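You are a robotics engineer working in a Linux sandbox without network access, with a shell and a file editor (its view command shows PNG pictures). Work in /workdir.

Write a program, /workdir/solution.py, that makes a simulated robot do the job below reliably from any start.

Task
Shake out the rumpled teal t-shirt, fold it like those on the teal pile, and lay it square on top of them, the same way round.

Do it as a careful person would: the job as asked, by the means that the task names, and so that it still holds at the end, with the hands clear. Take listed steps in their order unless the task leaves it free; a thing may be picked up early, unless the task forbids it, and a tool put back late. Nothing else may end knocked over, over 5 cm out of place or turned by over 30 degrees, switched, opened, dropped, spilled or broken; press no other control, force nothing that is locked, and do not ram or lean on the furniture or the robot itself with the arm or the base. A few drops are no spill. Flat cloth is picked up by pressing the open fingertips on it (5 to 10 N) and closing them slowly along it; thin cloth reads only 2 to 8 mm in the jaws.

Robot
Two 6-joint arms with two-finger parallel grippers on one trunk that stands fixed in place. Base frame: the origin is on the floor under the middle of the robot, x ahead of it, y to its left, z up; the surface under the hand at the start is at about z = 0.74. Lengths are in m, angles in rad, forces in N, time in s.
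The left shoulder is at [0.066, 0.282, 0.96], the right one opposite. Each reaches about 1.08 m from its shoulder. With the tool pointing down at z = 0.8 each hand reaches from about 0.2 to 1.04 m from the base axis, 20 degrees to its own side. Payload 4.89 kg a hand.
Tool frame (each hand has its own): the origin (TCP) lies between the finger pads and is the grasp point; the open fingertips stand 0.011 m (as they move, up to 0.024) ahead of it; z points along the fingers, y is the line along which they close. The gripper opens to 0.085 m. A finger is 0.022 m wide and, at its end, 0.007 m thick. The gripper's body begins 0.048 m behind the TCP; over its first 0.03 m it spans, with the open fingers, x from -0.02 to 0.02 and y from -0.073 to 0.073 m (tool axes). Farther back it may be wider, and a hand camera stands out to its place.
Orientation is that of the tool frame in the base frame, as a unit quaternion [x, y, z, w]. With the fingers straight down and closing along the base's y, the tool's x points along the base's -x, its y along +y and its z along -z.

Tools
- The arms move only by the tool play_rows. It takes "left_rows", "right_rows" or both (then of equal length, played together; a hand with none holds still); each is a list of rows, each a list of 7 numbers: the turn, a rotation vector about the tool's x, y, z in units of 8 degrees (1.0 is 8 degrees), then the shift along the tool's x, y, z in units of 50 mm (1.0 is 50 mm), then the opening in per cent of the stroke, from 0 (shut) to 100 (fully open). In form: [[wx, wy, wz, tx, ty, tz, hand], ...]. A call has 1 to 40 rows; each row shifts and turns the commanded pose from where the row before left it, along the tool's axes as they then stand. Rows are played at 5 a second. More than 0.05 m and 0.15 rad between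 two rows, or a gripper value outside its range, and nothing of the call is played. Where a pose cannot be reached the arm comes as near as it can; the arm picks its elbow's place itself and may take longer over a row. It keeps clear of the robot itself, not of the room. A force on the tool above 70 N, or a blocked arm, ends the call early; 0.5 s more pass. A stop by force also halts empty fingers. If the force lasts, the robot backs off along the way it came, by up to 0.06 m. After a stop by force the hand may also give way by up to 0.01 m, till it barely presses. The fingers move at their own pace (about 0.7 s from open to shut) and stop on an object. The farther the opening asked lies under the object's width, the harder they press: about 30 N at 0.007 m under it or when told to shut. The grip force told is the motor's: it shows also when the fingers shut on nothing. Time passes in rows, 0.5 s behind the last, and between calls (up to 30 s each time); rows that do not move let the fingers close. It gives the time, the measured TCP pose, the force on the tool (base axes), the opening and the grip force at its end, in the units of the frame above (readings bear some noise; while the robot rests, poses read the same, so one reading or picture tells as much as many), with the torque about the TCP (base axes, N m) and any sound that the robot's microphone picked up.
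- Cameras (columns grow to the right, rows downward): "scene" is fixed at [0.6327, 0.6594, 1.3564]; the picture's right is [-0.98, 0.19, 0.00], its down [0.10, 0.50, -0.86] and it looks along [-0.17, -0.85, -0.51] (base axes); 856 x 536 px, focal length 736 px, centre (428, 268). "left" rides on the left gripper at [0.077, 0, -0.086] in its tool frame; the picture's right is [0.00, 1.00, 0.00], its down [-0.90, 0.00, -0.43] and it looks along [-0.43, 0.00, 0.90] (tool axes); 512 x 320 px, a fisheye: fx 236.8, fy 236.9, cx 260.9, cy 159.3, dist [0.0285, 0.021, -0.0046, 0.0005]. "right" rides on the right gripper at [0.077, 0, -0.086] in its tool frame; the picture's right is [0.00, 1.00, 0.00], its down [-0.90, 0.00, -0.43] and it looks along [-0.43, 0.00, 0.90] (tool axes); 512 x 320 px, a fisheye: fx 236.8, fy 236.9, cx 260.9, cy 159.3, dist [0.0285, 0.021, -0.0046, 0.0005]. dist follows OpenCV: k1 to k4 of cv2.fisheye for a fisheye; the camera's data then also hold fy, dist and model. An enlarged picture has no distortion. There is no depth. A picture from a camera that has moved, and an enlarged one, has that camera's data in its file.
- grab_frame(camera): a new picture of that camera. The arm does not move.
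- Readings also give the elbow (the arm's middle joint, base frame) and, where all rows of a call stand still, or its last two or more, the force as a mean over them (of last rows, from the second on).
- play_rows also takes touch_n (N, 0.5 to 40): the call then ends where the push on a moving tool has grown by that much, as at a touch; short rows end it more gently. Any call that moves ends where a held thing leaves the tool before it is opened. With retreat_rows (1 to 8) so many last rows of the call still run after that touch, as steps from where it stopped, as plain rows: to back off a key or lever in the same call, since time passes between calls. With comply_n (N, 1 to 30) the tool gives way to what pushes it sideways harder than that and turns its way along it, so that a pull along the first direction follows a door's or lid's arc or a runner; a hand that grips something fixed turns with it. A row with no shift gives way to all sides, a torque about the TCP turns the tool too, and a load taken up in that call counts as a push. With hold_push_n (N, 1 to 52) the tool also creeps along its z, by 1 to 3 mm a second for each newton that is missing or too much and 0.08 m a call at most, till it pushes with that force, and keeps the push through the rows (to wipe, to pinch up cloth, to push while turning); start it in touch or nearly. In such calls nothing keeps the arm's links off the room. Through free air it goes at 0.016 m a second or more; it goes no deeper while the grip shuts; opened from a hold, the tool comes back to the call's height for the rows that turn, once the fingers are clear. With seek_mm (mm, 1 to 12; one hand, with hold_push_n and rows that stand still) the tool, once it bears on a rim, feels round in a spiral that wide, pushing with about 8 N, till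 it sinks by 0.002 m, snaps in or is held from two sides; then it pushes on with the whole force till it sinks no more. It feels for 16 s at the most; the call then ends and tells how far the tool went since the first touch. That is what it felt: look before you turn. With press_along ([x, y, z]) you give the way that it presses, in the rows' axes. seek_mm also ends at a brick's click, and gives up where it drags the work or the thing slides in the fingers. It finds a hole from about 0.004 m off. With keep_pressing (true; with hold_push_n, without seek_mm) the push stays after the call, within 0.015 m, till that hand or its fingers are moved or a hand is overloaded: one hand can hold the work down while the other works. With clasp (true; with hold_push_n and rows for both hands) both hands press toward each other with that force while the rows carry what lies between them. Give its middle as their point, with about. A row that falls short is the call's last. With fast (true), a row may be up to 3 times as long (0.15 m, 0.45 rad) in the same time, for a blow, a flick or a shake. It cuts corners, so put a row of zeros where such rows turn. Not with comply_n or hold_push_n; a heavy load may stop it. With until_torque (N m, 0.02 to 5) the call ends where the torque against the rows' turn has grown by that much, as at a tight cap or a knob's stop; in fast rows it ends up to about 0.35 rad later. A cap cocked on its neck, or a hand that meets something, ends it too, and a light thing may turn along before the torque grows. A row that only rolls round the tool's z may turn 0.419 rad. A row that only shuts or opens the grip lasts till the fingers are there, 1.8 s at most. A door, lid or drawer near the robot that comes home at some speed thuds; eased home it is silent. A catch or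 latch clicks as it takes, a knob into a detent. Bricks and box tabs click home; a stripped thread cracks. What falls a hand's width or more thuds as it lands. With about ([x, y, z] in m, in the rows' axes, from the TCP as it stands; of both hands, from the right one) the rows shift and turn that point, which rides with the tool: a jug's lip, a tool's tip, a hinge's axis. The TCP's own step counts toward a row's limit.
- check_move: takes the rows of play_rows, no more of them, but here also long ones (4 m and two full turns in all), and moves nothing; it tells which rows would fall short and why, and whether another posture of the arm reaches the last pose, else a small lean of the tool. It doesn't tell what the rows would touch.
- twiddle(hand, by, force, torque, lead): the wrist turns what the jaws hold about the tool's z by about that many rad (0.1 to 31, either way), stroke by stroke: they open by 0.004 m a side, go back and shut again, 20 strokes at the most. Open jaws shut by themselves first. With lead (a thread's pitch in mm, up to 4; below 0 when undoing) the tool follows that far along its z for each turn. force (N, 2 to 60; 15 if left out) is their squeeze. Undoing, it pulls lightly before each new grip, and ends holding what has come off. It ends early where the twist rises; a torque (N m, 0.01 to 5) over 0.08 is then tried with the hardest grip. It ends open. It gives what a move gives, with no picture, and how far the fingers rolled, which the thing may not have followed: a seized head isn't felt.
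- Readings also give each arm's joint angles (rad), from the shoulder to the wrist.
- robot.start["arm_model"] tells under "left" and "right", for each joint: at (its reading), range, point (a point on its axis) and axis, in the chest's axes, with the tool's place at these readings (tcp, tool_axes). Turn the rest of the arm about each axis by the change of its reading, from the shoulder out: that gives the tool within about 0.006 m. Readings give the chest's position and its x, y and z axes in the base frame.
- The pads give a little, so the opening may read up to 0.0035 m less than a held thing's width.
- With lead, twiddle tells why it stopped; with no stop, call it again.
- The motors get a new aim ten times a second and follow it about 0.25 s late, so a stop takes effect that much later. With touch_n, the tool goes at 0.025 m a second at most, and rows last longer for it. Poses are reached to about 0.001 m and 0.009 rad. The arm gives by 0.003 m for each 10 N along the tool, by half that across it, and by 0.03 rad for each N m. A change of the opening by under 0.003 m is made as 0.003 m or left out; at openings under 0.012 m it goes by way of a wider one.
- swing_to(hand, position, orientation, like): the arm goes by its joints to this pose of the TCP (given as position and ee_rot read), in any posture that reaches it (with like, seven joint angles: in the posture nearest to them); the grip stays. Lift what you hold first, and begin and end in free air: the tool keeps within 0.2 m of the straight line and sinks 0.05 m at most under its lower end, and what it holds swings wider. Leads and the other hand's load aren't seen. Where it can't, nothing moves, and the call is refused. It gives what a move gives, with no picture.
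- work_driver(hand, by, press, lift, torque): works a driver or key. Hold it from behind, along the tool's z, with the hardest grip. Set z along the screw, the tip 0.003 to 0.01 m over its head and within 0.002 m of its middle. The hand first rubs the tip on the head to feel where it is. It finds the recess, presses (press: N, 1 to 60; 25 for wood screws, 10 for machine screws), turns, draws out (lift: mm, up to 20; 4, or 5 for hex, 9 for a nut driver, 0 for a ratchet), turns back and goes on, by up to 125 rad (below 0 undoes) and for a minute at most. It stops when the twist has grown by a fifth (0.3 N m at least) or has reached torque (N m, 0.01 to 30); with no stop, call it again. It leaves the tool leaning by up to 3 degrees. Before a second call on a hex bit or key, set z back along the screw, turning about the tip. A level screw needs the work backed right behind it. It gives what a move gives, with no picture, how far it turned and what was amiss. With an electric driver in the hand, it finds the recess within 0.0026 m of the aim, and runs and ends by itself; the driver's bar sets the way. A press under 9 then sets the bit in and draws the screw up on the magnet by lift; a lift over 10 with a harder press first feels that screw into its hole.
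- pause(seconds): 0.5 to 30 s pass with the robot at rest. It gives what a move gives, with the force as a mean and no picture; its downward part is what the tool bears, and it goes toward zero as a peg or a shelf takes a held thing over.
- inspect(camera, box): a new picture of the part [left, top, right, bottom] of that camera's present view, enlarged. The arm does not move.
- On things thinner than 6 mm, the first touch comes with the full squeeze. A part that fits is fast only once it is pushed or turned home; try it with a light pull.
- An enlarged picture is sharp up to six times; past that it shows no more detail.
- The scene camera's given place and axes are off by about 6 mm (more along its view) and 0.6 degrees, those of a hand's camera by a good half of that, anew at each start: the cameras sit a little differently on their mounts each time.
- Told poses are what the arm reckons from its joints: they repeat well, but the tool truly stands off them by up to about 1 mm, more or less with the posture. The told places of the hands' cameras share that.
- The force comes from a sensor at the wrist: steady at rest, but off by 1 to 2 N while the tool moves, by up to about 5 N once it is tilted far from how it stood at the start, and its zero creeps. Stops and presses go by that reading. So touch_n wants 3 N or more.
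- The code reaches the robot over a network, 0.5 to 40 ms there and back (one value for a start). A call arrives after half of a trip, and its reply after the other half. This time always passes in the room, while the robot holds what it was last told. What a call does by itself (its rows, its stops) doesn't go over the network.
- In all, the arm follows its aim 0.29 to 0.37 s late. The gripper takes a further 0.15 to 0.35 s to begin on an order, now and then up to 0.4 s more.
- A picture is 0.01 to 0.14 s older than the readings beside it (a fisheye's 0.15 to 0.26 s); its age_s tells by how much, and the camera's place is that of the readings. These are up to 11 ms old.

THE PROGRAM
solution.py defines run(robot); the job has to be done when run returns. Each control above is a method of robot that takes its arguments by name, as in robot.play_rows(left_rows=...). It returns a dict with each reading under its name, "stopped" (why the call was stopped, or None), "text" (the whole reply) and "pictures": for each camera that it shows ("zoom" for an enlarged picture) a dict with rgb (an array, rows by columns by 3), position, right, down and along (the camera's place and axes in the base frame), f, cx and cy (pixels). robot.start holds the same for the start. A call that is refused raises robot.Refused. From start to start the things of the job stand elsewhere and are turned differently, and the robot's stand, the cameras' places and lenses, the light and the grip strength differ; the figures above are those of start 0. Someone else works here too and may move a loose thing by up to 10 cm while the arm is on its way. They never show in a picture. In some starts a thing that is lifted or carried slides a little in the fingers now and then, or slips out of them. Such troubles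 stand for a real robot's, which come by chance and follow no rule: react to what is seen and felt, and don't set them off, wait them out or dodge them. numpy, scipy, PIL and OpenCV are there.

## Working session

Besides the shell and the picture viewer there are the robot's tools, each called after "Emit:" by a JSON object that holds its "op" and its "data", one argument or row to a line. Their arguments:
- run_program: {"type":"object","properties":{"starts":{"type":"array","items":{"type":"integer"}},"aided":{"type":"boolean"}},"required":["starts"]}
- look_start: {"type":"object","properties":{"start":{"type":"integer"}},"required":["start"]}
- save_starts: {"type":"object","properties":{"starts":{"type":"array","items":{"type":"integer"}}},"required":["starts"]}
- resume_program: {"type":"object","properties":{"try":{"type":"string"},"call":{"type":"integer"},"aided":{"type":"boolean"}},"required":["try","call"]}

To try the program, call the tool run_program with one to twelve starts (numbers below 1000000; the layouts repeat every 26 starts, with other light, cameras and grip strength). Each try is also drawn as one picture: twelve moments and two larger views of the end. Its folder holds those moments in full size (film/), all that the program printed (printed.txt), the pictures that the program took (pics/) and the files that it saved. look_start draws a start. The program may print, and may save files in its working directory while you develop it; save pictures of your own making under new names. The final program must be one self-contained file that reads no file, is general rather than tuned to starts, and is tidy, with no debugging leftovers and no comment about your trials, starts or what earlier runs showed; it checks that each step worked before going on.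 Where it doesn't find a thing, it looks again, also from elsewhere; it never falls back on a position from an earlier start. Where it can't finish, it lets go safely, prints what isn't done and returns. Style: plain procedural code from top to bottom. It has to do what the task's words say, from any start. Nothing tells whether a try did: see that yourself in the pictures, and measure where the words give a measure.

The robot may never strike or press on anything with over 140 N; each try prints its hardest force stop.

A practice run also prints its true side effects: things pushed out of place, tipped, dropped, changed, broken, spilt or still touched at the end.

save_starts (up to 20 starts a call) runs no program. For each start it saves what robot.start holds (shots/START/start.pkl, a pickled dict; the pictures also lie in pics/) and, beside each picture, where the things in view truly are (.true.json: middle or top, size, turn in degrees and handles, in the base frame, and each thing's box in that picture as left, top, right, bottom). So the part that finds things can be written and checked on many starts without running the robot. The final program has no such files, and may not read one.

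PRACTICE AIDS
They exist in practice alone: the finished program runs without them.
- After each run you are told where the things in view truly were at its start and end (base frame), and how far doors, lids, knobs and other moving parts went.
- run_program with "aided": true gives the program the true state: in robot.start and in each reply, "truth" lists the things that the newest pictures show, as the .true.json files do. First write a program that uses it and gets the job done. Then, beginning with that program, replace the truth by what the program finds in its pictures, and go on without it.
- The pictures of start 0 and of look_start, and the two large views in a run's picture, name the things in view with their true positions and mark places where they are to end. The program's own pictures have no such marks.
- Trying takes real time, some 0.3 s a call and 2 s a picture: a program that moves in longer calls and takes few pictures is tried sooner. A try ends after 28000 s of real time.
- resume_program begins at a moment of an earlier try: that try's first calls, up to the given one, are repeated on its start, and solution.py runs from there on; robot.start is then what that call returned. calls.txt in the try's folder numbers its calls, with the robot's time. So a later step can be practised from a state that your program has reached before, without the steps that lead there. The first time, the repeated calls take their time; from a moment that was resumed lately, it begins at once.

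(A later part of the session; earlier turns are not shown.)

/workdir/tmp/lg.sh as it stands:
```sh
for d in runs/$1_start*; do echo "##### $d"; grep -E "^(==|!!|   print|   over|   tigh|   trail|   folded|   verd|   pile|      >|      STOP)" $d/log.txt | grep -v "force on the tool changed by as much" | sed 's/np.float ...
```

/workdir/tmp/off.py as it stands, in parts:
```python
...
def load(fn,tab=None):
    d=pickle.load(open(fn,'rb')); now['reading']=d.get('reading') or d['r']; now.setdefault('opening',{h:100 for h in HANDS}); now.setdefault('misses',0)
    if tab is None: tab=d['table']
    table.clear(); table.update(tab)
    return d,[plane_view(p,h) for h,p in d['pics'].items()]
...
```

```bash
cd /workdir; python3 - <<'E'
import json,glob
for n in range(26):
    fs=glob.glob(f'shots/{n}/pics/*.true.json'); things={}
    for f in fs:
        t=json.load(open(f)); t=t if isinstance(t,list) else t.get('things',t)
        for x in t: things[x.get('name')]=x
    o=[]
    for k,x in things.items():
        if 'teal' in k or 'pile' in k: o.append({a:b for a,b in x.items() if a in('name','middle','top','place','turn','position','top_middle','turn_deg')})
    print(n,o)
print(things.keys())
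E
```

```text
0 [{'name': 'teal t-shirt'}]
1 [{'name': 'teal t-shirt'}]
2 [{'name': 'teal t-shirt'}, {'name': 'folded teal t-shirt'}]
3 [{'name': 'teal t-shirt'}]
4 [{'name': 'teal t-shirt'}, {'name': 'folded teal t-shirt'}]
5 [{'name': 'teal t-shirt'}, {'name': 'folded teal t-shirt'}]
6 [{'name': 'teal t-shirt'}, {'name': 'folded teal t-shirt'}]
7 [{'name': 'teal t-shirt'}, {'name': 'folded teal t-shirt'}]
8 [{'name': 'teal t-shirt'}, {'name': 'folded teal t-shirt'}]
9 [{'name': 'teal t-shirt'}]
10 [{'name': 'teal t-shirt'}, {'name': 'folded teal t-shirt'}]
11 [{'name': 'teal t-shirt'}, {'name': 'folded teal t-shirt'}]
12 [{'name': 'teal t-shirt'}]
13 [{'name': 'teal t-shirt'}, {'name': 'folded teal t-shirt'}]
14 [{'name': 'teal t-shirt'}, {'name': 'folded teal t-shirt'}]
15 [{'name': 'teal t-shirt'}]
16 [{'name': 'teal t-shirt'}]
17 [{'name': 'teal t-shirt'}]
18 [{'name': 'teal t-shirt'}, {'name': 'folded teal t-shirt'}]
19 [{'name': 'teal t-shirt'}, {'name': 'folded teal t-shirt'}]
20 [{'name': 'teal t-shirt'}]
21 [{'name': 'teal t-shirt'}, {'name': 'folded teal t-shirt'}]
22 [{'name': 'teal t-shirt'}, {'name': 'folded teal t-shirt'}]
23 [{'name': 'teal t-shirt'}]
24 [{'name': 'teal t-shirt'}, {'name': 'folded teal t-shirt'}]
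25 [{'name': 'teal t-shirt'}, {'name': 'folded teal t-shirt'}]
dict_keys(['teal t-shirt', 'folded teal t-shirt'])
```

```bash
cd /workdir; python3 - <<'E'
import json,glob
for n in range(26):
    fs=glob.glob(f'shots/{n}/pics/*.true.json'); things={}
    for f in fs:
        t=json.load(open(f)); t=t if isinstance(t,list) else t.get('things',t)
        for x in t: things[x.get('name')]=x
    print(n,[{a:b for a,b in x.items() if a not in('name','box','own_corners','size','neck')} for x in things.values()])
E
```

```text
0 [{'centre': [0.628, -0.004, 0.785], 'corners': [[0.534, -0.047, 0.83], [0.689, -0.095, 0.741], [0.779, 0.047, 0.742], [0.579, 0.134, 0.741]], 'top_z': 0.873, 'lies_open': 0.13}]
1 [{'centre': [0.764, 0.066, 0.785], 'corners': [[0.683, 0.005, 0.826], [0.852, -0.001, 0.741], [0.891, 0.163, 0.742], [0.673, 0.181, 0.741]], 'top_z': 0.873, 'lies_open': 0.13}]
2 [{'centre': [0.697, -0.087, 0.785], 'corners': [[0.623, -0.157, 0.826], [0.792, -0.143, 0.741], [0.812, 0.024, 0.742], [0.593, 0.017, 0.741]], 'top_z': 0.873, 'lies_open': 0.13}, {'centre': [0.708, -0.579, 0.749], 'yaw': -91.0, 'tilt': 0, 'foot_top_z': [0.736, 0.762]}]
3 [{'centre': [0.716, 0.117, 0.785], 'corners': [[0.628, 0.065, 0.826], [0.796, 0.042, 0.741], [0.853, 0.201, 0.742], [0.637, 0.241, 0.741]], 'top_z': 0.873, 'lies_open': 0.13}]
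4 [{'centre': [0.72, 0.011, 0.785], 'corners': [[0.621, -0.017, 0.83], [0.767, -0.089, 0.741], [0.878, 0.037, 0.742], [0.693, 0.155, 0.741]], 'top_z': 0.873, 'lies_open': 0.13}, {'centre': [0.708, -0.529, 0.749], 'yaw': -91.0, 'tilt': 0, 'foot_top_z': [0.736, 0.762]}]
5 [{'centre': [0.689, -0.073, 0.785], 'corners': [[0.621, -0.149, 0.83], [0.783, -0.132, 0.741], [0.808, 0.035, 0.742], [0.589, 0.034, 0.741]], 'top_z': 0.873, 'lies_open': 0.13}, {'centre': [0.741, -0.584, 0.769], 'yaw': -89.0, 'tilt': 0, 'foot_top_z': [0.76, 0.779]}]
6 [{'centre': [0.651, 0.057, 0.785], 'corners': [[0.568, -0.004, 0.83], [0.729, -0.02, 0.741], [0.789, 0.137, 0.742], [0.575, 0.182, 0.741]], 'top_z': 0.873, 'lies_open': 0.13}, {'centre': [0.708, -0.429, 0.749], 'yaw': -91.0, 'tilt': 0, 'foot_top_z': [0.736, 0.762]}]
7 [{'centre': [0.735, -0.105, 0.785], 'corners': [[0.646, -0.156, 0.83], [0.806, -0.19, 0.741], [0.882, -0.04, 0.742], [0.673, 0.028, 0.741]], 'top_z': 0.873, 'lies_open': 0.13}, {'centre': [0.691, -0.584, 0.769], 'yaw': -89.0, 'tilt': 0, 'foot_top_z': [0.76, 0.779]}]
8 [{'centre': [0.698, -0.022, 0.785], 'corners': [[0.587, 0.073, 0.741], [0.638, -0.106, 0.83], [0.797, -0.071, 0.741], [0.805, 0.097, 0.742]], 'top_z': 0.873, 'lies_open': 0.13}, {'centre': [0.708, -0.529, 0.749], 'yaw': -91.0, 'tilt': 0, 'foot_top_z': [0.736, 0.762]}]
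9 [{'centre': [0.38, 0.178, 0.785], 'corners': [[0.294, 0.121, 0.83], [0.455, 0.098, 0.741], [0.522, 0.252, 0.742], [0.31, 0.307, 0.741]], 'top_z': 0.873, 'lies_open': 0.13}]
10 [{'centre': [0.654, 0.071, 0.785], 'corners': [[0.553, 0.05, 0.83], [0.694, -0.032, 0.741], [0.813, 0.086, 0.742], [0.637, 0.216, 0.741]], 'top_z': 0.873, 'lies_open': 0.13}, {'centre': [0.758, -0.479, 0.749], 'yaw': -91.0, 'tilt': 0, 'foot_top_z': [0.736, 0.762]}]
11 [{'centre': [0.754, 0.069, 0.785], 'corners': [[0.635, 0.154, 0.741], [0.702, -0.02, 0.83], [0.857, 0.029, 0.741], [0.85, 0.197, 0.742]], 'top_z': 0.873, 'lies_open': 0.13}, {'centre': [0.758, -0.479, 0.749], 'yaw': -91.0, 'tilt': 0, 'foot_top_z': [0.736, 0.762]}]
12 [{'centre': [0.725, 0.018, 0.785], 'corners': [[0.642, -0.043, 0.83], [0.804, -0.058, 0.741], [0.863, 0.1, 0.742], [0.648, 0.143, 0.741]], 'top_z': 0.873, 'lies_open': 0.13}]
13 [{'centre': [0.525, -0.085, 0.785], 'corners': [[0.444, -0.147, 0.826], [0.614, -0.151, 0.741], [0.652, 0.013, 0.742], [0.433, 0.029, 0.741]], 'top_z': 0.873, 'lies_open': 0.13}, {'centre': [0.558, -0.579, 0.749], 'yaw': -91.0, 'tilt': 0, 'foot_top_z': [0.736, 0.762]}]
14 [{'centre': [0.568, -0.006, 0.785], 'corners': [[0.472, -0.043, 0.83], [0.624, -0.101, 0.741], [0.723, 0.035, 0.742], [0.527, 0.134, 0.741]], 'top_z': 0.873, 'lies_open': 0.13}, {'centre': [0.558, -0.479, 0.749], 'yaw': -91.0, 'tilt': 0, 'foot_top_z': [0.736, 0.762]}]
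15 [{'centre': [0.568, -0.01, 0.785], 'corners': [[0.477, -0.058, 0.83], [0.635, -0.098, 0.741], [0.717, 0.049, 0.742], [0.511, 0.125, 0.741]], 'top_z': 0.873, 'lies_open': 0.13}]
16 [{'centre': [0.689, -0.017, 0.785], 'corners': [[0.607, -0.078, 0.826], [0.777, -0.084, 0.741], [0.817, 0.079, 0.742], [0.599, 0.098, 0.741]], 'top_z': 0.873, 'lies_open': 0.13}]
17 [{'centre': [0.723, -0.039, 0.785], 'corners': [[0.629, -0.078, 0.826], [0.791, -0.126, 0.741], [0.871, 0.022, 0.742], [0.664, 0.095, 0.741]], 'top_z': 0.873, 'lies_open': 0.13}]
18 [{'centre': [0.628, -0.107, 0.785], 'corners': [[0.552, -0.176, 0.83], [0.714, -0.175, 0.741], [0.757, -0.012, 0.742], [0.539, 0.01, 0.741]], 'top_z': 0.873, 'lies_open': 0.13}, {'centre': [0.658, -0.579, 0.749], 'yaw': -91.0, 'tilt': 0, 'foot_top_z': [0.736, 0.762]}]
19 [{'centre': [0.637, 0.002, 0.785], 'corners': [[0.559, -0.065, 0.83], [0.722, -0.068, 0.741], [0.767, 0.094, 0.742], [0.55, 0.12, 0.741]], 'top_z': 0.873, 'lies_open': 0.13}, {'centre': [0.591, -0.484, 0.769], 'yaw': -89.0, 'tilt': 0, 'foot_top_z': [0.76, 0.779]}]
20 [{'centre': [0.708, -0.057, 0.785], 'corners': [[0.625, -0.117, 0.83], [0.787, -0.133, 0.741], [0.846, 0.024, 0.742], [0.631, 0.069, 0.741]], 'top_z': 0.873, 'lies_open': 0.13}]
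21 [{'centre': [0.649, -0.071, 0.785], 'corners': [[0.568, -0.132, 0.826], [0.737, -0.138, 0.741], [0.777, 0.026, 0.742], [0.559, 0.044, 0.741]], 'top_z': 0.873, 'lies_open': 0.13}, {'centre': [0.658, -0.529, 0.749], 'yaw': -91.0, 'tilt': 0, 'foot_top_z': [0.736, 0.762]}]
22 [{'centre': [0.704, -0.235, 0.785], 'corners': [[0.607, -0.269, 0.826], [0.767, -0.326, 0.741], [0.855, -0.182, 0.742], [0.652, -0.098, 0.741]], 'top_z': 0.873, 'lies_open': 0.13}, {'centre': [0.708, -0.729, 0.749], 'yaw': -91.0, 'tilt': 0, 'foot_top_z': [0.736, 0.762]}]
23 [{'centre': [0.66, -0.065, 0.785], 'corners': [[0.574, -0.121, 0.83], [0.734, -0.146, 0.741], [0.803, 0.008, 0.742], [0.591, 0.065, 0.741]], 'top_z': 0.873, 'lies_open': 0.13}]
24 [{'centre': [0.575, -0.05, 0.785], 'corners': [[0.481, -0.09, 0.83], [0.635, -0.143, 0.741], [0.728, -0.003, 0.742], [0.53, 0.089, 0.741]], 'top_z': 0.873, 'lies_open': 0.13}, {'centre': [0.608, -0.529, 0.749], 'yaw': -91.0, 'tilt': 0, 'foot_top_z': [0.736, 0.762]}]
25 [{'centre': [0.679, 0.141, 0.785], 'corners': [[0.578, 0.128, 0.826], [0.723, 0.04, 0.741], [0.838, 0.162, 0.742], [0.657, 0.286, 0.741]], 'top_z': 0.873, 'lies_open': 0.13}, {'centre': [0.708, -0.429, 0.749], 'yaw': -91.0, 'tilt': 0, 'foot_top_z': [0.736, 0.762]}]
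```

Emit:
{"op": "run_program", "data": {
  "starts": [52,57,60,63,69,74],
  "aided": true
}}

```text
start 52: the program ran to its end; ended at 289 s after 150 calls; force stops 0; side effects: none; picture: runs/023_start52/film.png
truly, at the start (base frame, m): teal t-shirt middle [0.628, -0.004, 0.785], its own corners (two of the hem, then the upper outer ends) [[0.626, -0.016, 0.795], [0.713, 0.008, 0.741], [0.65, -0.019, 0.741], [0.625, 0.122, 0.741]], the middle of its top edge [0.632, 0.034, 0.744], 13% lying open; folded teal t-shirt middle [0.641, -0.484, 0.769], turned -89.0 degrees
truly, at the end (base frame, m): teal t-shirt middle [0.839, 0.055, 0.746], its own corners (two of the hem, then the upper outer ends) [[0.952, 0.459, 0.743], [0.65, 0.147, 0.751], [0.903, -0.315, 0.742], [0.587, 0.179, 0.742]], the middle of its top edge [0.726, -0.153, 0.742], 56% lying open; folded teal t-shirt middle [0.658, -0.479, 0.749], turned -91.0 degrees; folded teal t-shirt middle [0.641, -0.484, 0.769], turned -89.0 degrees; scrap tray middle [0.747, 0.87, 0.757], turned -90.0 degrees

start 57: the program ran to its end; ended at 277 s after 134 calls; force stops 0; side effects: crew tee is still touched; picture: runs/023_start57/film.png
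truly, at the start (base frame, m): teal t-shirt middle [0.689, -0.073, 0.785], its own corners (two of the hem, then the upper outer ends) [[0.693, -0.084, 0.795], [0.763, -0.028, 0.741], [0.716, -0.077, 0.741], [0.637, 0.041, 0.741]], the middle of its top edge [0.678, -0.036, 0.744], 13% lying open; folded teal t-shirt middle [0.741, -0.584, 0.769], turned -89.0 degrees; folded teal t-shirt middle [0.758, -0.579, 0.749], turned -91.0 degrees
truly, at the end (base frame, m): teal t-shirt middle [0.349, -0.048, 1.109], its own corners (two of the hem, then the upper outer ends) [[0.358, 0.319, 0.939], [0.324, 0.297, 1.194], [0.326, -0.245, 1.081], [0.374, -0.208, 0.804]], the middle of its top edge [0.346, -0.348, 1.146], 12% lying open

start 60: the program ran to its end; ended at 323 s after 205 calls; force stops 0; side effects: none; picture: runs/023_start60/film.png
truly, at the start (base frame, m): teal t-shirt middle [0.698, -0.022, 0.785], its own corners (two of the hem, then the upper outer ends) [[0.702, -0.033, 0.795], [0.766, 0.03, 0.741], [0.725, -0.024, 0.741], [0.634, 0.086, 0.741]], the middle of its top edge [0.682, 0.013, 0.744], 13% lying open; folded teal t-shirt middle [0.691, -0.534, 0.769], turned -89.0 degrees; folded teal t-shirt middle [0.708, -0.529, 0.749], turned -91.0 degrees
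truly, at the end (base frame, m): teal t-shirt middle [0.682, -0.533, 0.79], its own corners (two of the hem, then the upper outer ends) [[0.794, -0.457, 0.793], [0.794, -0.591, 0.785], [0.778, -0.478, 0.794], [0.741, -0.574, 0.784]], the middle of its top edge [0.868, -0.523, 0.768], 29% lying open; folded teal t-shirt middle [0.674, -0.543, 0.769], turned -89.0 degrees; folded teal t-shirt middle [0.689, -0.543, 0.749], turned -90.0 degrees
Not done: the pile is not back in its place: it did not stay in place

start 63: the program ran to its end; ended at 345 s after 194 calls; force stops 0; side effects: crew pile was pushed out of place; picture: runs/023_start63/film.png
truly, at the start (base frame, m): teal t-shirt middle [0.754, 0.069, 0.785], its own corners (two of the hem, then the upper outer ends) [[0.76, 0.058, 0.795], [0.818, 0.128, 0.741], [0.781, 0.07, 0.741], [0.68, 0.171, 0.741]], the middle of its top edge [0.736, 0.103, 0.744], 13% lying open; folded teal t-shirt middle [0.741, -0.484, 0.769], turned -89.0 degrees
truly, at the end (base frame, m): teal t-shirt middle [0.591, -0.225, 0.778], its own corners (two of the hem, then the upper outer ends) [[0.475, -0.204, 0.711], [0.532, -0.1, 0.773], [0.497, -0.222, 0.756], [0.577, -0.224, 0.783]], the middle of its top edge [0.489, -0.096, 0.713], 23% lying open

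start 69: the program ran to its end; ended at 297 s after 196 calls; force stops 0; side effects: crew pile was pushed out of place; picture: runs/023_start69/film.png
truly, at the start (base frame, m): teal t-shirt middle [0.723, -0.039, 0.785], its own corners (two of the hem, then the upper outer ends) [[0.723, -0.051, 0.795], [0.808, -0.021, 0.741], [0.747, -0.052, 0.741], [0.712, 0.086, 0.741]], the middle of its top edge [0.725, -0.001, 0.744], 13% lying open; folded teal t-shirt middle [0.791, -0.534, 0.769], turned -89.0 degrees; folded teal t-shirt middle [0.808, -0.529, 0.749], turned -91.0 degrees
truly, at the end (base frame, m): teal t-shirt middle [0.735, -0.258, 0.791], its own corners (two of the hem, then the upper outer ends) [[0.645, -0.135, 0.789], [0.777, -0.13, 0.785], [0.673, -0.184, 0.805], [0.667, -0.287, 0.795]], the middle of its top edge [0.717, -0.071, 0.781], 29% lying open; folded teal t-shirt middle [0.75, -0.247, 0.769], turned 3.0 degrees; folded teal t-shirt middle [0.753, -0.228, 0.749], turned -3.0 degrees
Not done: the pile is not back in its place: stopped in row 5 (left hand): the arm was blocked (arm near the other arm); the commanded pose is now the measured one

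start 74: the program ran to its end; ended at 290 s after 142 calls; force stops 0; side effects: crew tee is still touched; picture: runs/023_start74/film.png
truly, at the start (base frame, m): teal t-shirt middle [0.704, -0.236, 0.785], its own corners (two of the hem, then the upper outer ends) [[0.702, -0.247, 0.795], [0.789, -0.222, 0.741], [0.727, -0.25, 0.741], [0.699, -0.11, 0.741]], the middle of its top edge [0.707, -0.197, 0.744], 13% lying open
truly, at the end (base frame, m): teal t-shirt middle [0.361, -0.1, 1.101], its own corners (two of the hem, then the upper outer ends) [[0.377, 0.26, 0.928], [0.333, 0.259, 1.22], [0.329, -0.289, 1.079], [0.435, -0.261, 0.809]], the middle of its top edge [0.354, -0.399, 1.144], 17% lying open
```

```bash
cd /workdir; sh tmp/lg.sh 023
```

```text
##### runs/023_start52
 P 0.0
== corners 11 ['left'] trail 0.654 tighten 0.694 P 0.0
== shoulders 28 tighten 0.622 P 0.0
== turn_over 48 [0.175] P 0.009
== turn_over 60 [0.141] P 0.0
== turn_over 72 [0.175] P 0.009
== turn_over 84 [(0.152)] P 0.0
== corners 98 ['right'] trail 0.799 tighten 0.756 P 0.007
== shoulders 115 tighten 0.627 P 0.003
== corners 137 ['right'] trail 0.769 tighten 0.749
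##### runs/023_start57
 P 0.0
== corners 11 ['left'] trail 0.636 trail 0.747 tighten 0.700 P 0.001
== corners 36 ['left'] trail 0.767 tighten 0.738 P 0.0
== corners 55 ['left'] trail 0.693 tighten 0.724 P 0.0
== corners 74 ['right'] trail 0.784 tighten 0.714 P 0.0
== corners 93 ['right'] trail 0.775 tighten 0.741 P 0.010
== shoulders 110 tighten 0.597 P 0.007
== turn_over 130 [0.141]
##### runs/023_start60
 P 0.0
== corners 11 ['left'] trail 0.697 tighten 0.713 P 8.125e-05
== shoulders 28 tighten 0.598 P 0.000
== turn_over 48 [0.175] P 0.005
== turn_over 60 [0.141] P 0.000
== fold_near_side 72 P 0.0 overhang 0.001 verdict strip_frame True
== fold_collar_over 81 P 0.011 folded_frame (([0.618, 0.229, 3.174]), (0.277), (0.357)) overhang 0.012 verdict is_neat True folded_frame (([0.620, 0.230, 3.169]), (0.277), (0.356)) folded_frame (([ 0.680, -0.546, 1.577]), (0.269), (0.338)) pile [ 0.680 -0.546 1.577] folded_frame (([ 0.680 , -0.532, 1.583]), (0.267), (0.339)) pile [ 0.680 -0.532 1.583]
== push_pile 101 [(-0.232)] folded_frame (([ 0.673, -0.230, 1.629]), (0.265), (0.337)) pile [ 0.673 -0.230 1.629]
== turn_pile 109 folded_frame (([ 0.619, -0.158, 3.154]), (0.266), (0.342)) pile [ 0.619 -0.158 3.154]
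== draw_onto_pile 128 [(0.356)] folded_frame (([ 0.624, -0.148, 3.151 ]), (0.265), (0.341)) folded_frame (([0.619, 0.236, 3.180]), (0.278), (0.357))
== draw_onto_pile 135 [(0.356)] folded_frame (([ 0.622, -0.144, 3.160]), (0.282), (0.367)) folded_frame (([ 0.622, -0.150, 3.159]), (0.282), (0.366)) pile [ 0.622 -0.150 3.159]
== turn_pile 140 folded_frame (([ 0.672, -0.217, 1.578]), (0.282), (0.371)) pile [ 0.672 -0.217 1.578]
== push_pile 157 [(-0.546)] folded_frame (([ 0.677, -0.532 , 1.586]), (0.280), (0.369)) pile [ 0.677 -0.532 1.586]
== push_pile 165 [(-0.546)] folded_frame (([ 0.677, -0.533 , 1.584 ]), (0.280), (0.369)) pile [ 0.677 -0.533 1.584 ]
== push_pile 173 [(-0.546)] folded_frame (([ 0.673, -0.534, 1.585]), (0.281), (0.368)) pile [ 0.673 -0.534 1.585]
== push_pile 181 [(-0.546)] folded_frame (([ 0.678 , -0.533, 1.584]), (0.280), (0.369)) pile [ 0.678 -0.533 1.584]
== push_pile 189 [(-0.546)] folded_frame (([ 0.676, -0.534, 1.585]), (0.280), (0.370)) pile [ 0.676 -0.534 1.585]
== push_pile 197 [(-0.546)]
!! stack_shirt the pile is not back in its place: it did not stay in place [('stack_shirt', 1172), ('repeat', 1160)]
 > left hand out of reach, approached as far as the arm can: row 1 (row 1: joint 3 at its end (1 is at the shoulder); short by 0.008 m and 0.0 rad)
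##### runs/023_start63
 P 0.0
== corners 11 ['left'] trail 0.674 tighten 0.729 P 0.0
== corners 30 ['left'] trail 0.746 tighten 0.767 P 0.010
== shoulders 47 tighten 0.597 P 0.011
== turn_over 67 [0.141] P 0.0
== fold_near_side 79 P 0.0 verdict strip_frame False overhang 0.012
== fold_collar_over 88
!! next_step a pinch caught no cloth [('fold_collar_over', 891), ('pinch', 591)] P 0.0 verdict strip_frame False overhang 0.012
== fold_collar_over 96 P 0.011 folded_frame (([0.676, 0.175, 3.170]), (0.295), (0.352)) overhang 0.008 verdict is_neat True folded_frame (([0.677, 0.175, 3.163]), (0.295), (0.352)) folded_frame (([ 0.735, -0.493, 1.574]), (0.269), (0.334)) pile [ 0.735 -0.493 1.574] folded_frame (([ 0.734, -0.488, 1.576]), (0.268), (0.334)) pile [ 0.734 -0.488 1.576]
== push_pile 116 [(-0.285)] folded_frame (([ 0.727, -0.286, 1.632]), (0.266), (0.336)) pile [ 0.727 -0.286 1.632]
== turn_pile 124 folded_frame (([ 0.681, -0.227, 3.109]), (0.269), (0.341)) pile [ 0.681 -0.227 3.109]
== draw_onto_pile 146 [(0.352)] folded_frame (([ 0.687, -0.226, 3.109 ]), (0.268), (0.343)) folded_frame (([0.679, 0.175, 3.163]), (0.295), (0.350))
 STOP stopped in row 5 (right hand): the held thing left the tool; the commanded pose is now the measured one
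!! draw_onto_pile stopped in row 5 (right hand): the held thing left the tool; the commanded pose is now the measured one [('draw_onto_pile', 1121), ('move', 247)]
== draw_onto_pile 154 [(0.352)] folded_frame (([ 0.683, -0.232, 3.103]), (0.270), (0.346)) folded_frame (([0.666 , 0.149, 3.164]), (0.294), (0.351))
 STOP stopped in row 5 (right hand): the held thing left the tool; the commanded pose is now the measured one
!! draw_onto_pile stopped in row 5 (right hand): the held thing left the tool; the commanded pose is now the measured one [('draw_onto_pile', 1121), ('move', 247)]
== draw_onto_pile 162 [(0.352)] folded_frame (([ 0.669, -0.070 , 3.274]), (0.269), (0.677)) folded_frame (([0.653, 0.131, 3.193]), (0.294), (0.330))
!! draw_onto_pile a pinch caught no cloth [('draw_onto_pile', 1110), ('pinch', 591)]
== draw_onto_pile 171 [(0.352)] folded_frame (([ 0.673, -0.074 , 3.285]), (0.271), (0.677)) folded_frame (([0.655, 0.128, 3.164]), (0.291), (0.332))
== draw_onto_pile 178 [(0.352)] folded_frame (([ 0.675, -0.220, 3.351]), (0.362), (0.387))
!! draw_onto_pile a pinch caught no cloth [('draw_onto_pile', 1110), ('pinch', 591)]
 > left hand out of reach, approached as far as the arm can: row 1 (row 1: joint 3 at its end (1 is at the shoulder); short by 0.035 m and 0.0 rad)
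== draw_onto_pile 187 [(0.352)] folded_frame (([ 0.673, -0.218, 3.342]), (0.361), (0.388))
##### runs/023_start69
 P 0.0
== corners 11 ['left'] trail 0.751 tighten 0.716 P 0.0
== shoulders 28 tighten 0.593 P 0.0
== turn_over 48 [0.175] P 0.005
== turn_over 60 [0.141] P 0.0
== fold_near_side 72 P 0.0 overhang 0.001 verdict strip_frame True
== fold_collar_over 81 P 0.011 folded_frame (([0.729, 0.142, 3.188 ]), (0.285), (0.361)) overhang 0.006 verdict is_neat True folded_frame (([0.729, 0.142, 3.189]), (0.284), (0.361)) folded_frame (([ 0.784, -0.552, 1.574]), (0.272), (0.334)) pile [ 0.784 -0.552 1.574] folded_frame (([ 0.780, -0.538, 1.576]), (0.270), (0.331)) pile [ 0.780 -0.538 1.576]
== push_pile 101 [(-0.323)] folded_frame (([ 0.779 , -0.328, 1.607]), (0.267), (0.330)) pile [ 0.779 -0.328 1.607]
== turn_pile 109
 > left hand out of reach, approached as far as the arm can: row 3 (row 3: the arm would meet the other arm; short by 0.039 m and 0.0 rad)
!! move_pile a hand fell short of its place [('move_pile', 1089), ('turn_pile', 1073), ('move', 249)]
 > left hand out of reach, approached as far as the arm can: row 1 (row 1: the arm would meet the other arm; short by 0.015 m and 0.0 rad) folded_frame (([ 0.747, -0.253, 3.160]), (0.267), (0.341)) pile [ 0.747 -0.253 3.160]
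== draw_onto_pile 132 [(0.361)] folded_frame (([ 0.746, -0.250, 3.174]), (0.266), (0.344)) folded_frame (([0.728, 0.141, 3.185]), (0.287), (0.361))
== draw_onto_pile 139 [(0.361)] folded_frame (([ 0.739, -0.246, 3.228]), (0.287), (0.362)) folded_frame (([ 0.745, -0.247, 3.224]), (0.288), (0.362)) pile [ 0.745 -0.247 3.224]
== turn_pile 144
 STOP stopped in row 5 (left hand): the arm was blocked (arm near the other arm); the commanded pose is now the meas
 > left hand out of reach, approached as far as the arm can: row 5 (row 5: the arm would meet the other arm; short by 0.026 m and 0.0 rad)
 > right hand out of reach, approached as far as the arm can: row 5 (row 5: the arm would meet the other arm; short by 0.025 m and 0.017 rad)
!! move_pile stopped in row 5 (left hand): the arm was blocked (arm near the other arm); the commanded pose is now the measured one [('move_pile', 1089), ('turn_pile', 1067), ('come_down_bes folded_frame (([ 0.746, -0.246 , 3.233]), (0.288), (0.363)) pile [ 0.746 -0.246 3.233]
== turn_pile 151
 > left hand out of reach, approached as far as the arm can: row 5 (row 5: the arm would meet the other arm; short by 0.038 m and 0.0 rad)
 > right hand out of reach, approached as far as the arm can: row 5 (row 5: the arm would meet the other arm; short by 0.035 m and 0.017 rad)
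 STOP stopped in row 1 (left hand): the arm was blocked (arm near the other arm); the commanded pose is now the meas
 > left hand out of reach, approached as far as the arm can: row 1 (row 1: the arm would meet the other arm; short by 0.024 m and 0.0 rad)
 > right hand out of reach, approached as far as the arm can: row 1 (row 1: the arm would meet the other arm; short by 0.024 m and 0.0 rad)
!! move_pile stopped in row 1 (left hand): the arm was blocked (arm near the other arm); the commanded pose is now the measured one [('move_pile', 1089), ('turn_pile', 1067), ('come_down_bes
 > left hand out of reach, approached as far as the arm can: row 1 (row 1: the arm would meet the other arm; short by 0.031 m and 0.0 rad)
 > right hand out of reach, approached as far as the arm can: row 1 (row 1: the arm would meet the other arm; short by 0.025 m and 0.0 rad) folded_frame (([ 0.734, -0.249, 3.222]), (0.288), (0.363)) pile [ 0.734 -0.249 3.222]
== turn_pile 159
 > left hand out of reach, approached as far as the arm can: row 5 (row 5: the arm would meet the other arm; short by 0.026 m and 0.0 rad)
 > right hand out of reach, approached as far as the arm can: row 5 (row 5: the arm would meet the other arm; short by 0.032 m and 0.017 rad)
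 STOP stopped in row 2 (left hand): the arm was blocked (arm near the other arm); the commanded pose is now the meas
 > left hand out of reach, approached as far as the arm can: row 1 (row 1: the arm would meet the other arm; short by 0.02 m and 0.0 rad)
 > right hand out of reach, approached as far as the arm can: row 1 (row 1: the arm would meet the other arm; short by 0.022 m and 0.0 rad)
!! move_pile stopped in row 2 (left hand): the arm was blocked (arm near the other arm); the commanded pose is now the measured one [('move_pile', 1089), ('turn_pile', 1067), ('come_down_bes
 > left hand out of reach, approached as far as the arm can: row 1 (row 1: the arm would meet the other arm; short by 0.025 m and 0.0 rad) folded_frame (([ 0.745, -0.247, 3.229]), (0.289), (0.364)) pile [ 0.745 -0.247 3.229]
== turn_pile 167
 > left hand out of reach, approached as far as the arm can: row 5 (row 5: the arm would meet the other arm; short by 0.041 m and 0.0 rad)
 > right hand out of reach, approached as far as the arm can: row 5 (row 5: the arm would meet the other arm; short by 0.035 m and 0.017 rad)
 > left hand out of reach, approached as far as the arm can: row 1 (row 1: the arm would meet the other arm; short by 0.026 m and 0.0 rad)
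 > right hand out of reach, approached as far as the arm can: row 1 (row 1: the arm would meet the other arm; short by 0.035 m and 0.0 rad)
!! move_pile a hand fell short of its place [('move_pile', 1089), ('turn_pile', 1067), ('come_down_beside', 1007), ('move', 249)]
 > left hand out of reach, approached as far as the arm can: row 1 (row 1: the arm would meet the other arm; short by 0.032 m and 0.0 rad) folded_frame (([ 0.745, -0.248 , 3.224]), (0.288), (0.361)) pile [ 0.745 -0.248 3.224]
== turn_pile 175
 STOP stopped in row 5 (left hand): the arm was blocked (arm near the other arm); the commanded pose is now the meas
 > left hand out of reach, approached as far as the arm can: row 5 (row 5: the arm would meet the other arm; short by 0.026 m and 0.0 rad)
 > right hand out of reach, approached as far as the arm can: row 5 (row 5: the arm would meet the other arm; short by 0.025 m and 0.017 rad)
!! move_pile stopped in row 5 (left hand): the arm was blocked (arm near the other arm); the commanded pose is now the measured one [('move_pile', 1089), ('turn_pile', 1067), ('come_down_bes folded_frame (([ 0.745, -0.247, 3.227]), (0.288), (0.362)) pile [ 0.745 -0.247 3.227]
== turn_pile 182
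 STOP stopped in row 5 (left hand): the arm was blocked (arm near the other arm); the commanded pose is now the meas
 > left hand out of reach, approached as far as the arm can: row 5 (row 5: the arm would meet the other arm; short by 0.026 m and 0.0 rad)
 > right hand out of reach, approached as far as the arm can: row 5 (row 5: the arm would meet the other arm; short by 0.025 m and 0.017 rad)
!! move_pile stopped in row 5 (left hand): the arm was blocked (arm near the other arm); the commanded pose is now the measured one [('move_pile', 1089), ('turn_pile', 1067), ('come_down_bes folded_frame (([ 0.745, -0.247, 3.224]), (0.288), (0.361)) pile [ 0.745 -0.247 3.224]
== turn_pile 189
 STOP stopped in row 5 (left hand): the arm was blocked (arm near the other arm); the commanded pose is now the meas
 > left hand out of reach, approached as far as the arm can: row 5 (row 5: the arm would meet the other arm; short by 0.026 m and 0.0 rad)
 > right hand out of reach, approached as far as the arm can: row 5 (row 5: the arm would meet the other arm; short by 0.025 m and 0.017 rad)
!! move_pile stopped in row 5 (left hand): the arm was blocked (arm near the other arm); the commanded pose is now the measured one [('move_pile', 1089), ('turn_pile', 1067), ('come_down_bes
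!! stack_shirt the pile is not back in its place: stopped in row 5 (left hand): the arm was blocked (arm near the other arm); the commanded pose is now the measured one [('stack_shirt', 1172
##### runs/023_start74
 P 0.0
== corners 11 ['left'] trail 0.680 tighten 0.711 P 0.0
== shoulders 28 tighten 0.613 P 0.0
== turn_over 48 [0.175] P 0.009
== turn_over 60 [0.141] P 0.0
== fold_near_side 72 P 0.0 verdict strip_frame False
== corners 83 ['right'] trail 0.736 tighten 0.703 P 0.0
== corners 102 ['right'] trail 0.779 tighten 0.722 P 0.000
== shoulders 119 tighten 0.617 P 0.001
== turn_over 139 [0.141]
```

View /workdir/runs/023_start60/film.png

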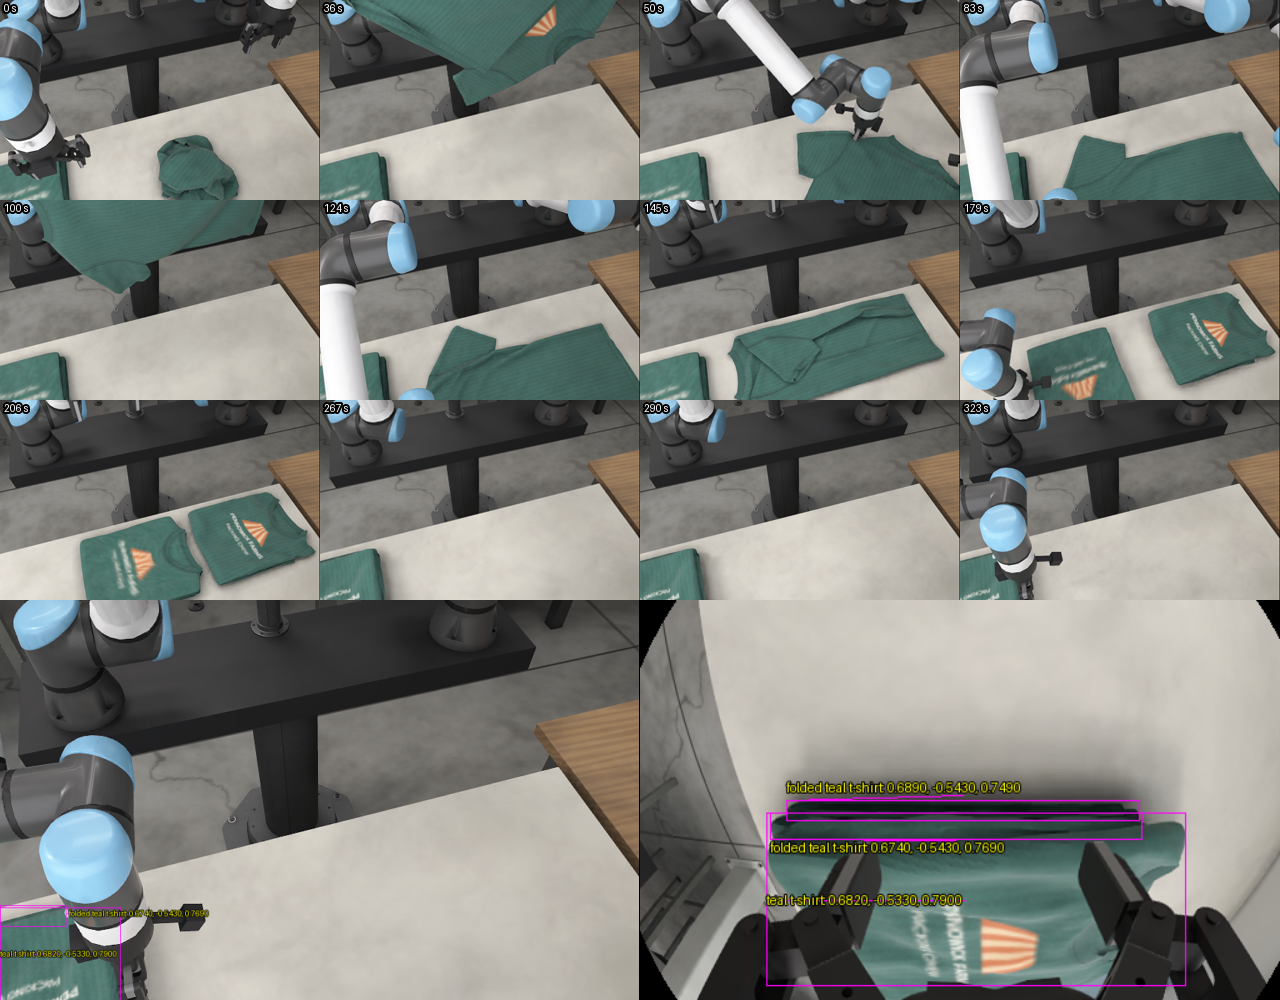

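```bash
cd /workdir; cat tmp/sh.py; python3 tmp/sh.py 0.9 4 023:52:all
```

```text
"""sh.py SCALE COLS run:start:n:n...  (n omitted: all two-camera looks after the survey, without repeats)"""
exec(open('/workdir/tmp/off.py').read())
scale=float(sys.argv[1]); c=int(sys.argv[2]); ts=[]; FIT=os.environ.get('FIT','')
for a in sys.argv[3:]:
    run,st,*ns=a.split(':'); fs=sorted(glob.glob(f'runs/{run}_start{st}/*_look.pkl'))
    if ns and ns[0]!='all': fs=[f for f in fs if int(f[-12:-9]) in map(int,ns)]
    else: fs=fs[2:]
    last=None
    for fn in fs:
        d=pickle.load(open(fn,'rb'))
        if not ns and len(d['pics'])<2: continue
        k=np.array(d['T']['own_corners']) if d['T'] else None
        if not ns and last is not None and k is not None and np.abs(k-last).max()<0.005: continue
        last=k
        d,vs=load(fn); im=tile(d,vs)
        if FIT:
            m=find_shirt(vs)
            if m is not None:
                dots(im,outline(m)[::2],(0,0,255),0)
                if FIT!='m':
                    P={'o':pattern(OPEN_SIDE,OPEN_SIDE),'h':pattern(OPEN_SIDE,FOLDED_SIDE),'s':pattern(FOLDED_SIDE,FOLDED_SIDE),'f':folded_pattern()}[FIT]
                    f,q,hit=fit(m,P)
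                    for w,g in zip(place(f,q),np.nan_to_num(hit)): dots(im,[w],(255,int(255*g),0))
        ts.append(crop(im,scale,f'{st}:{fn[-12:-9]}',float(os.environ.get('DY',0))))
sheet(ts,c)
```

View /workdir/tmp/m1.png

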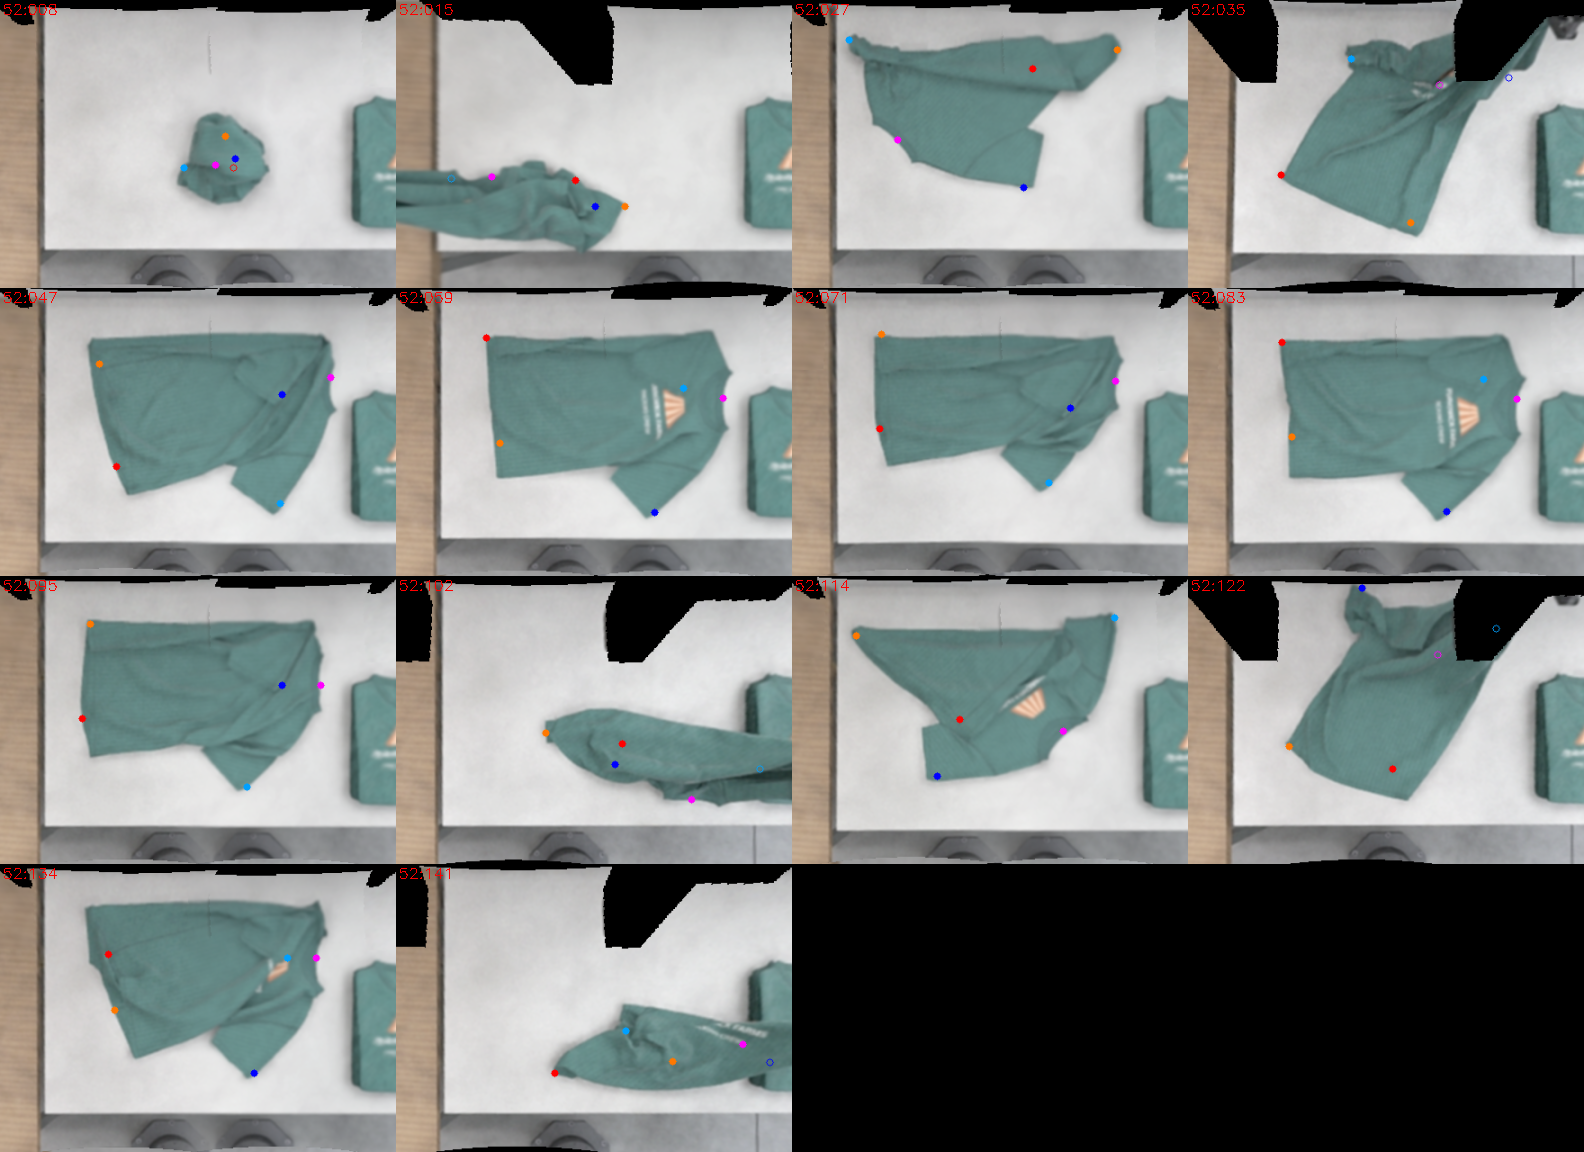

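```bash
cd /workdir; python3 tmp/sh.py 0.9 4 023:57 023:74; cp tmp/m1.png tmp/m3.png; python3 tmp/sh.py 0.9 4 023:60:27:47:59:71:80 023:69:27:47:59:71:80 023:63:29:46:66:78:87:95
```

```text
(no output)
```

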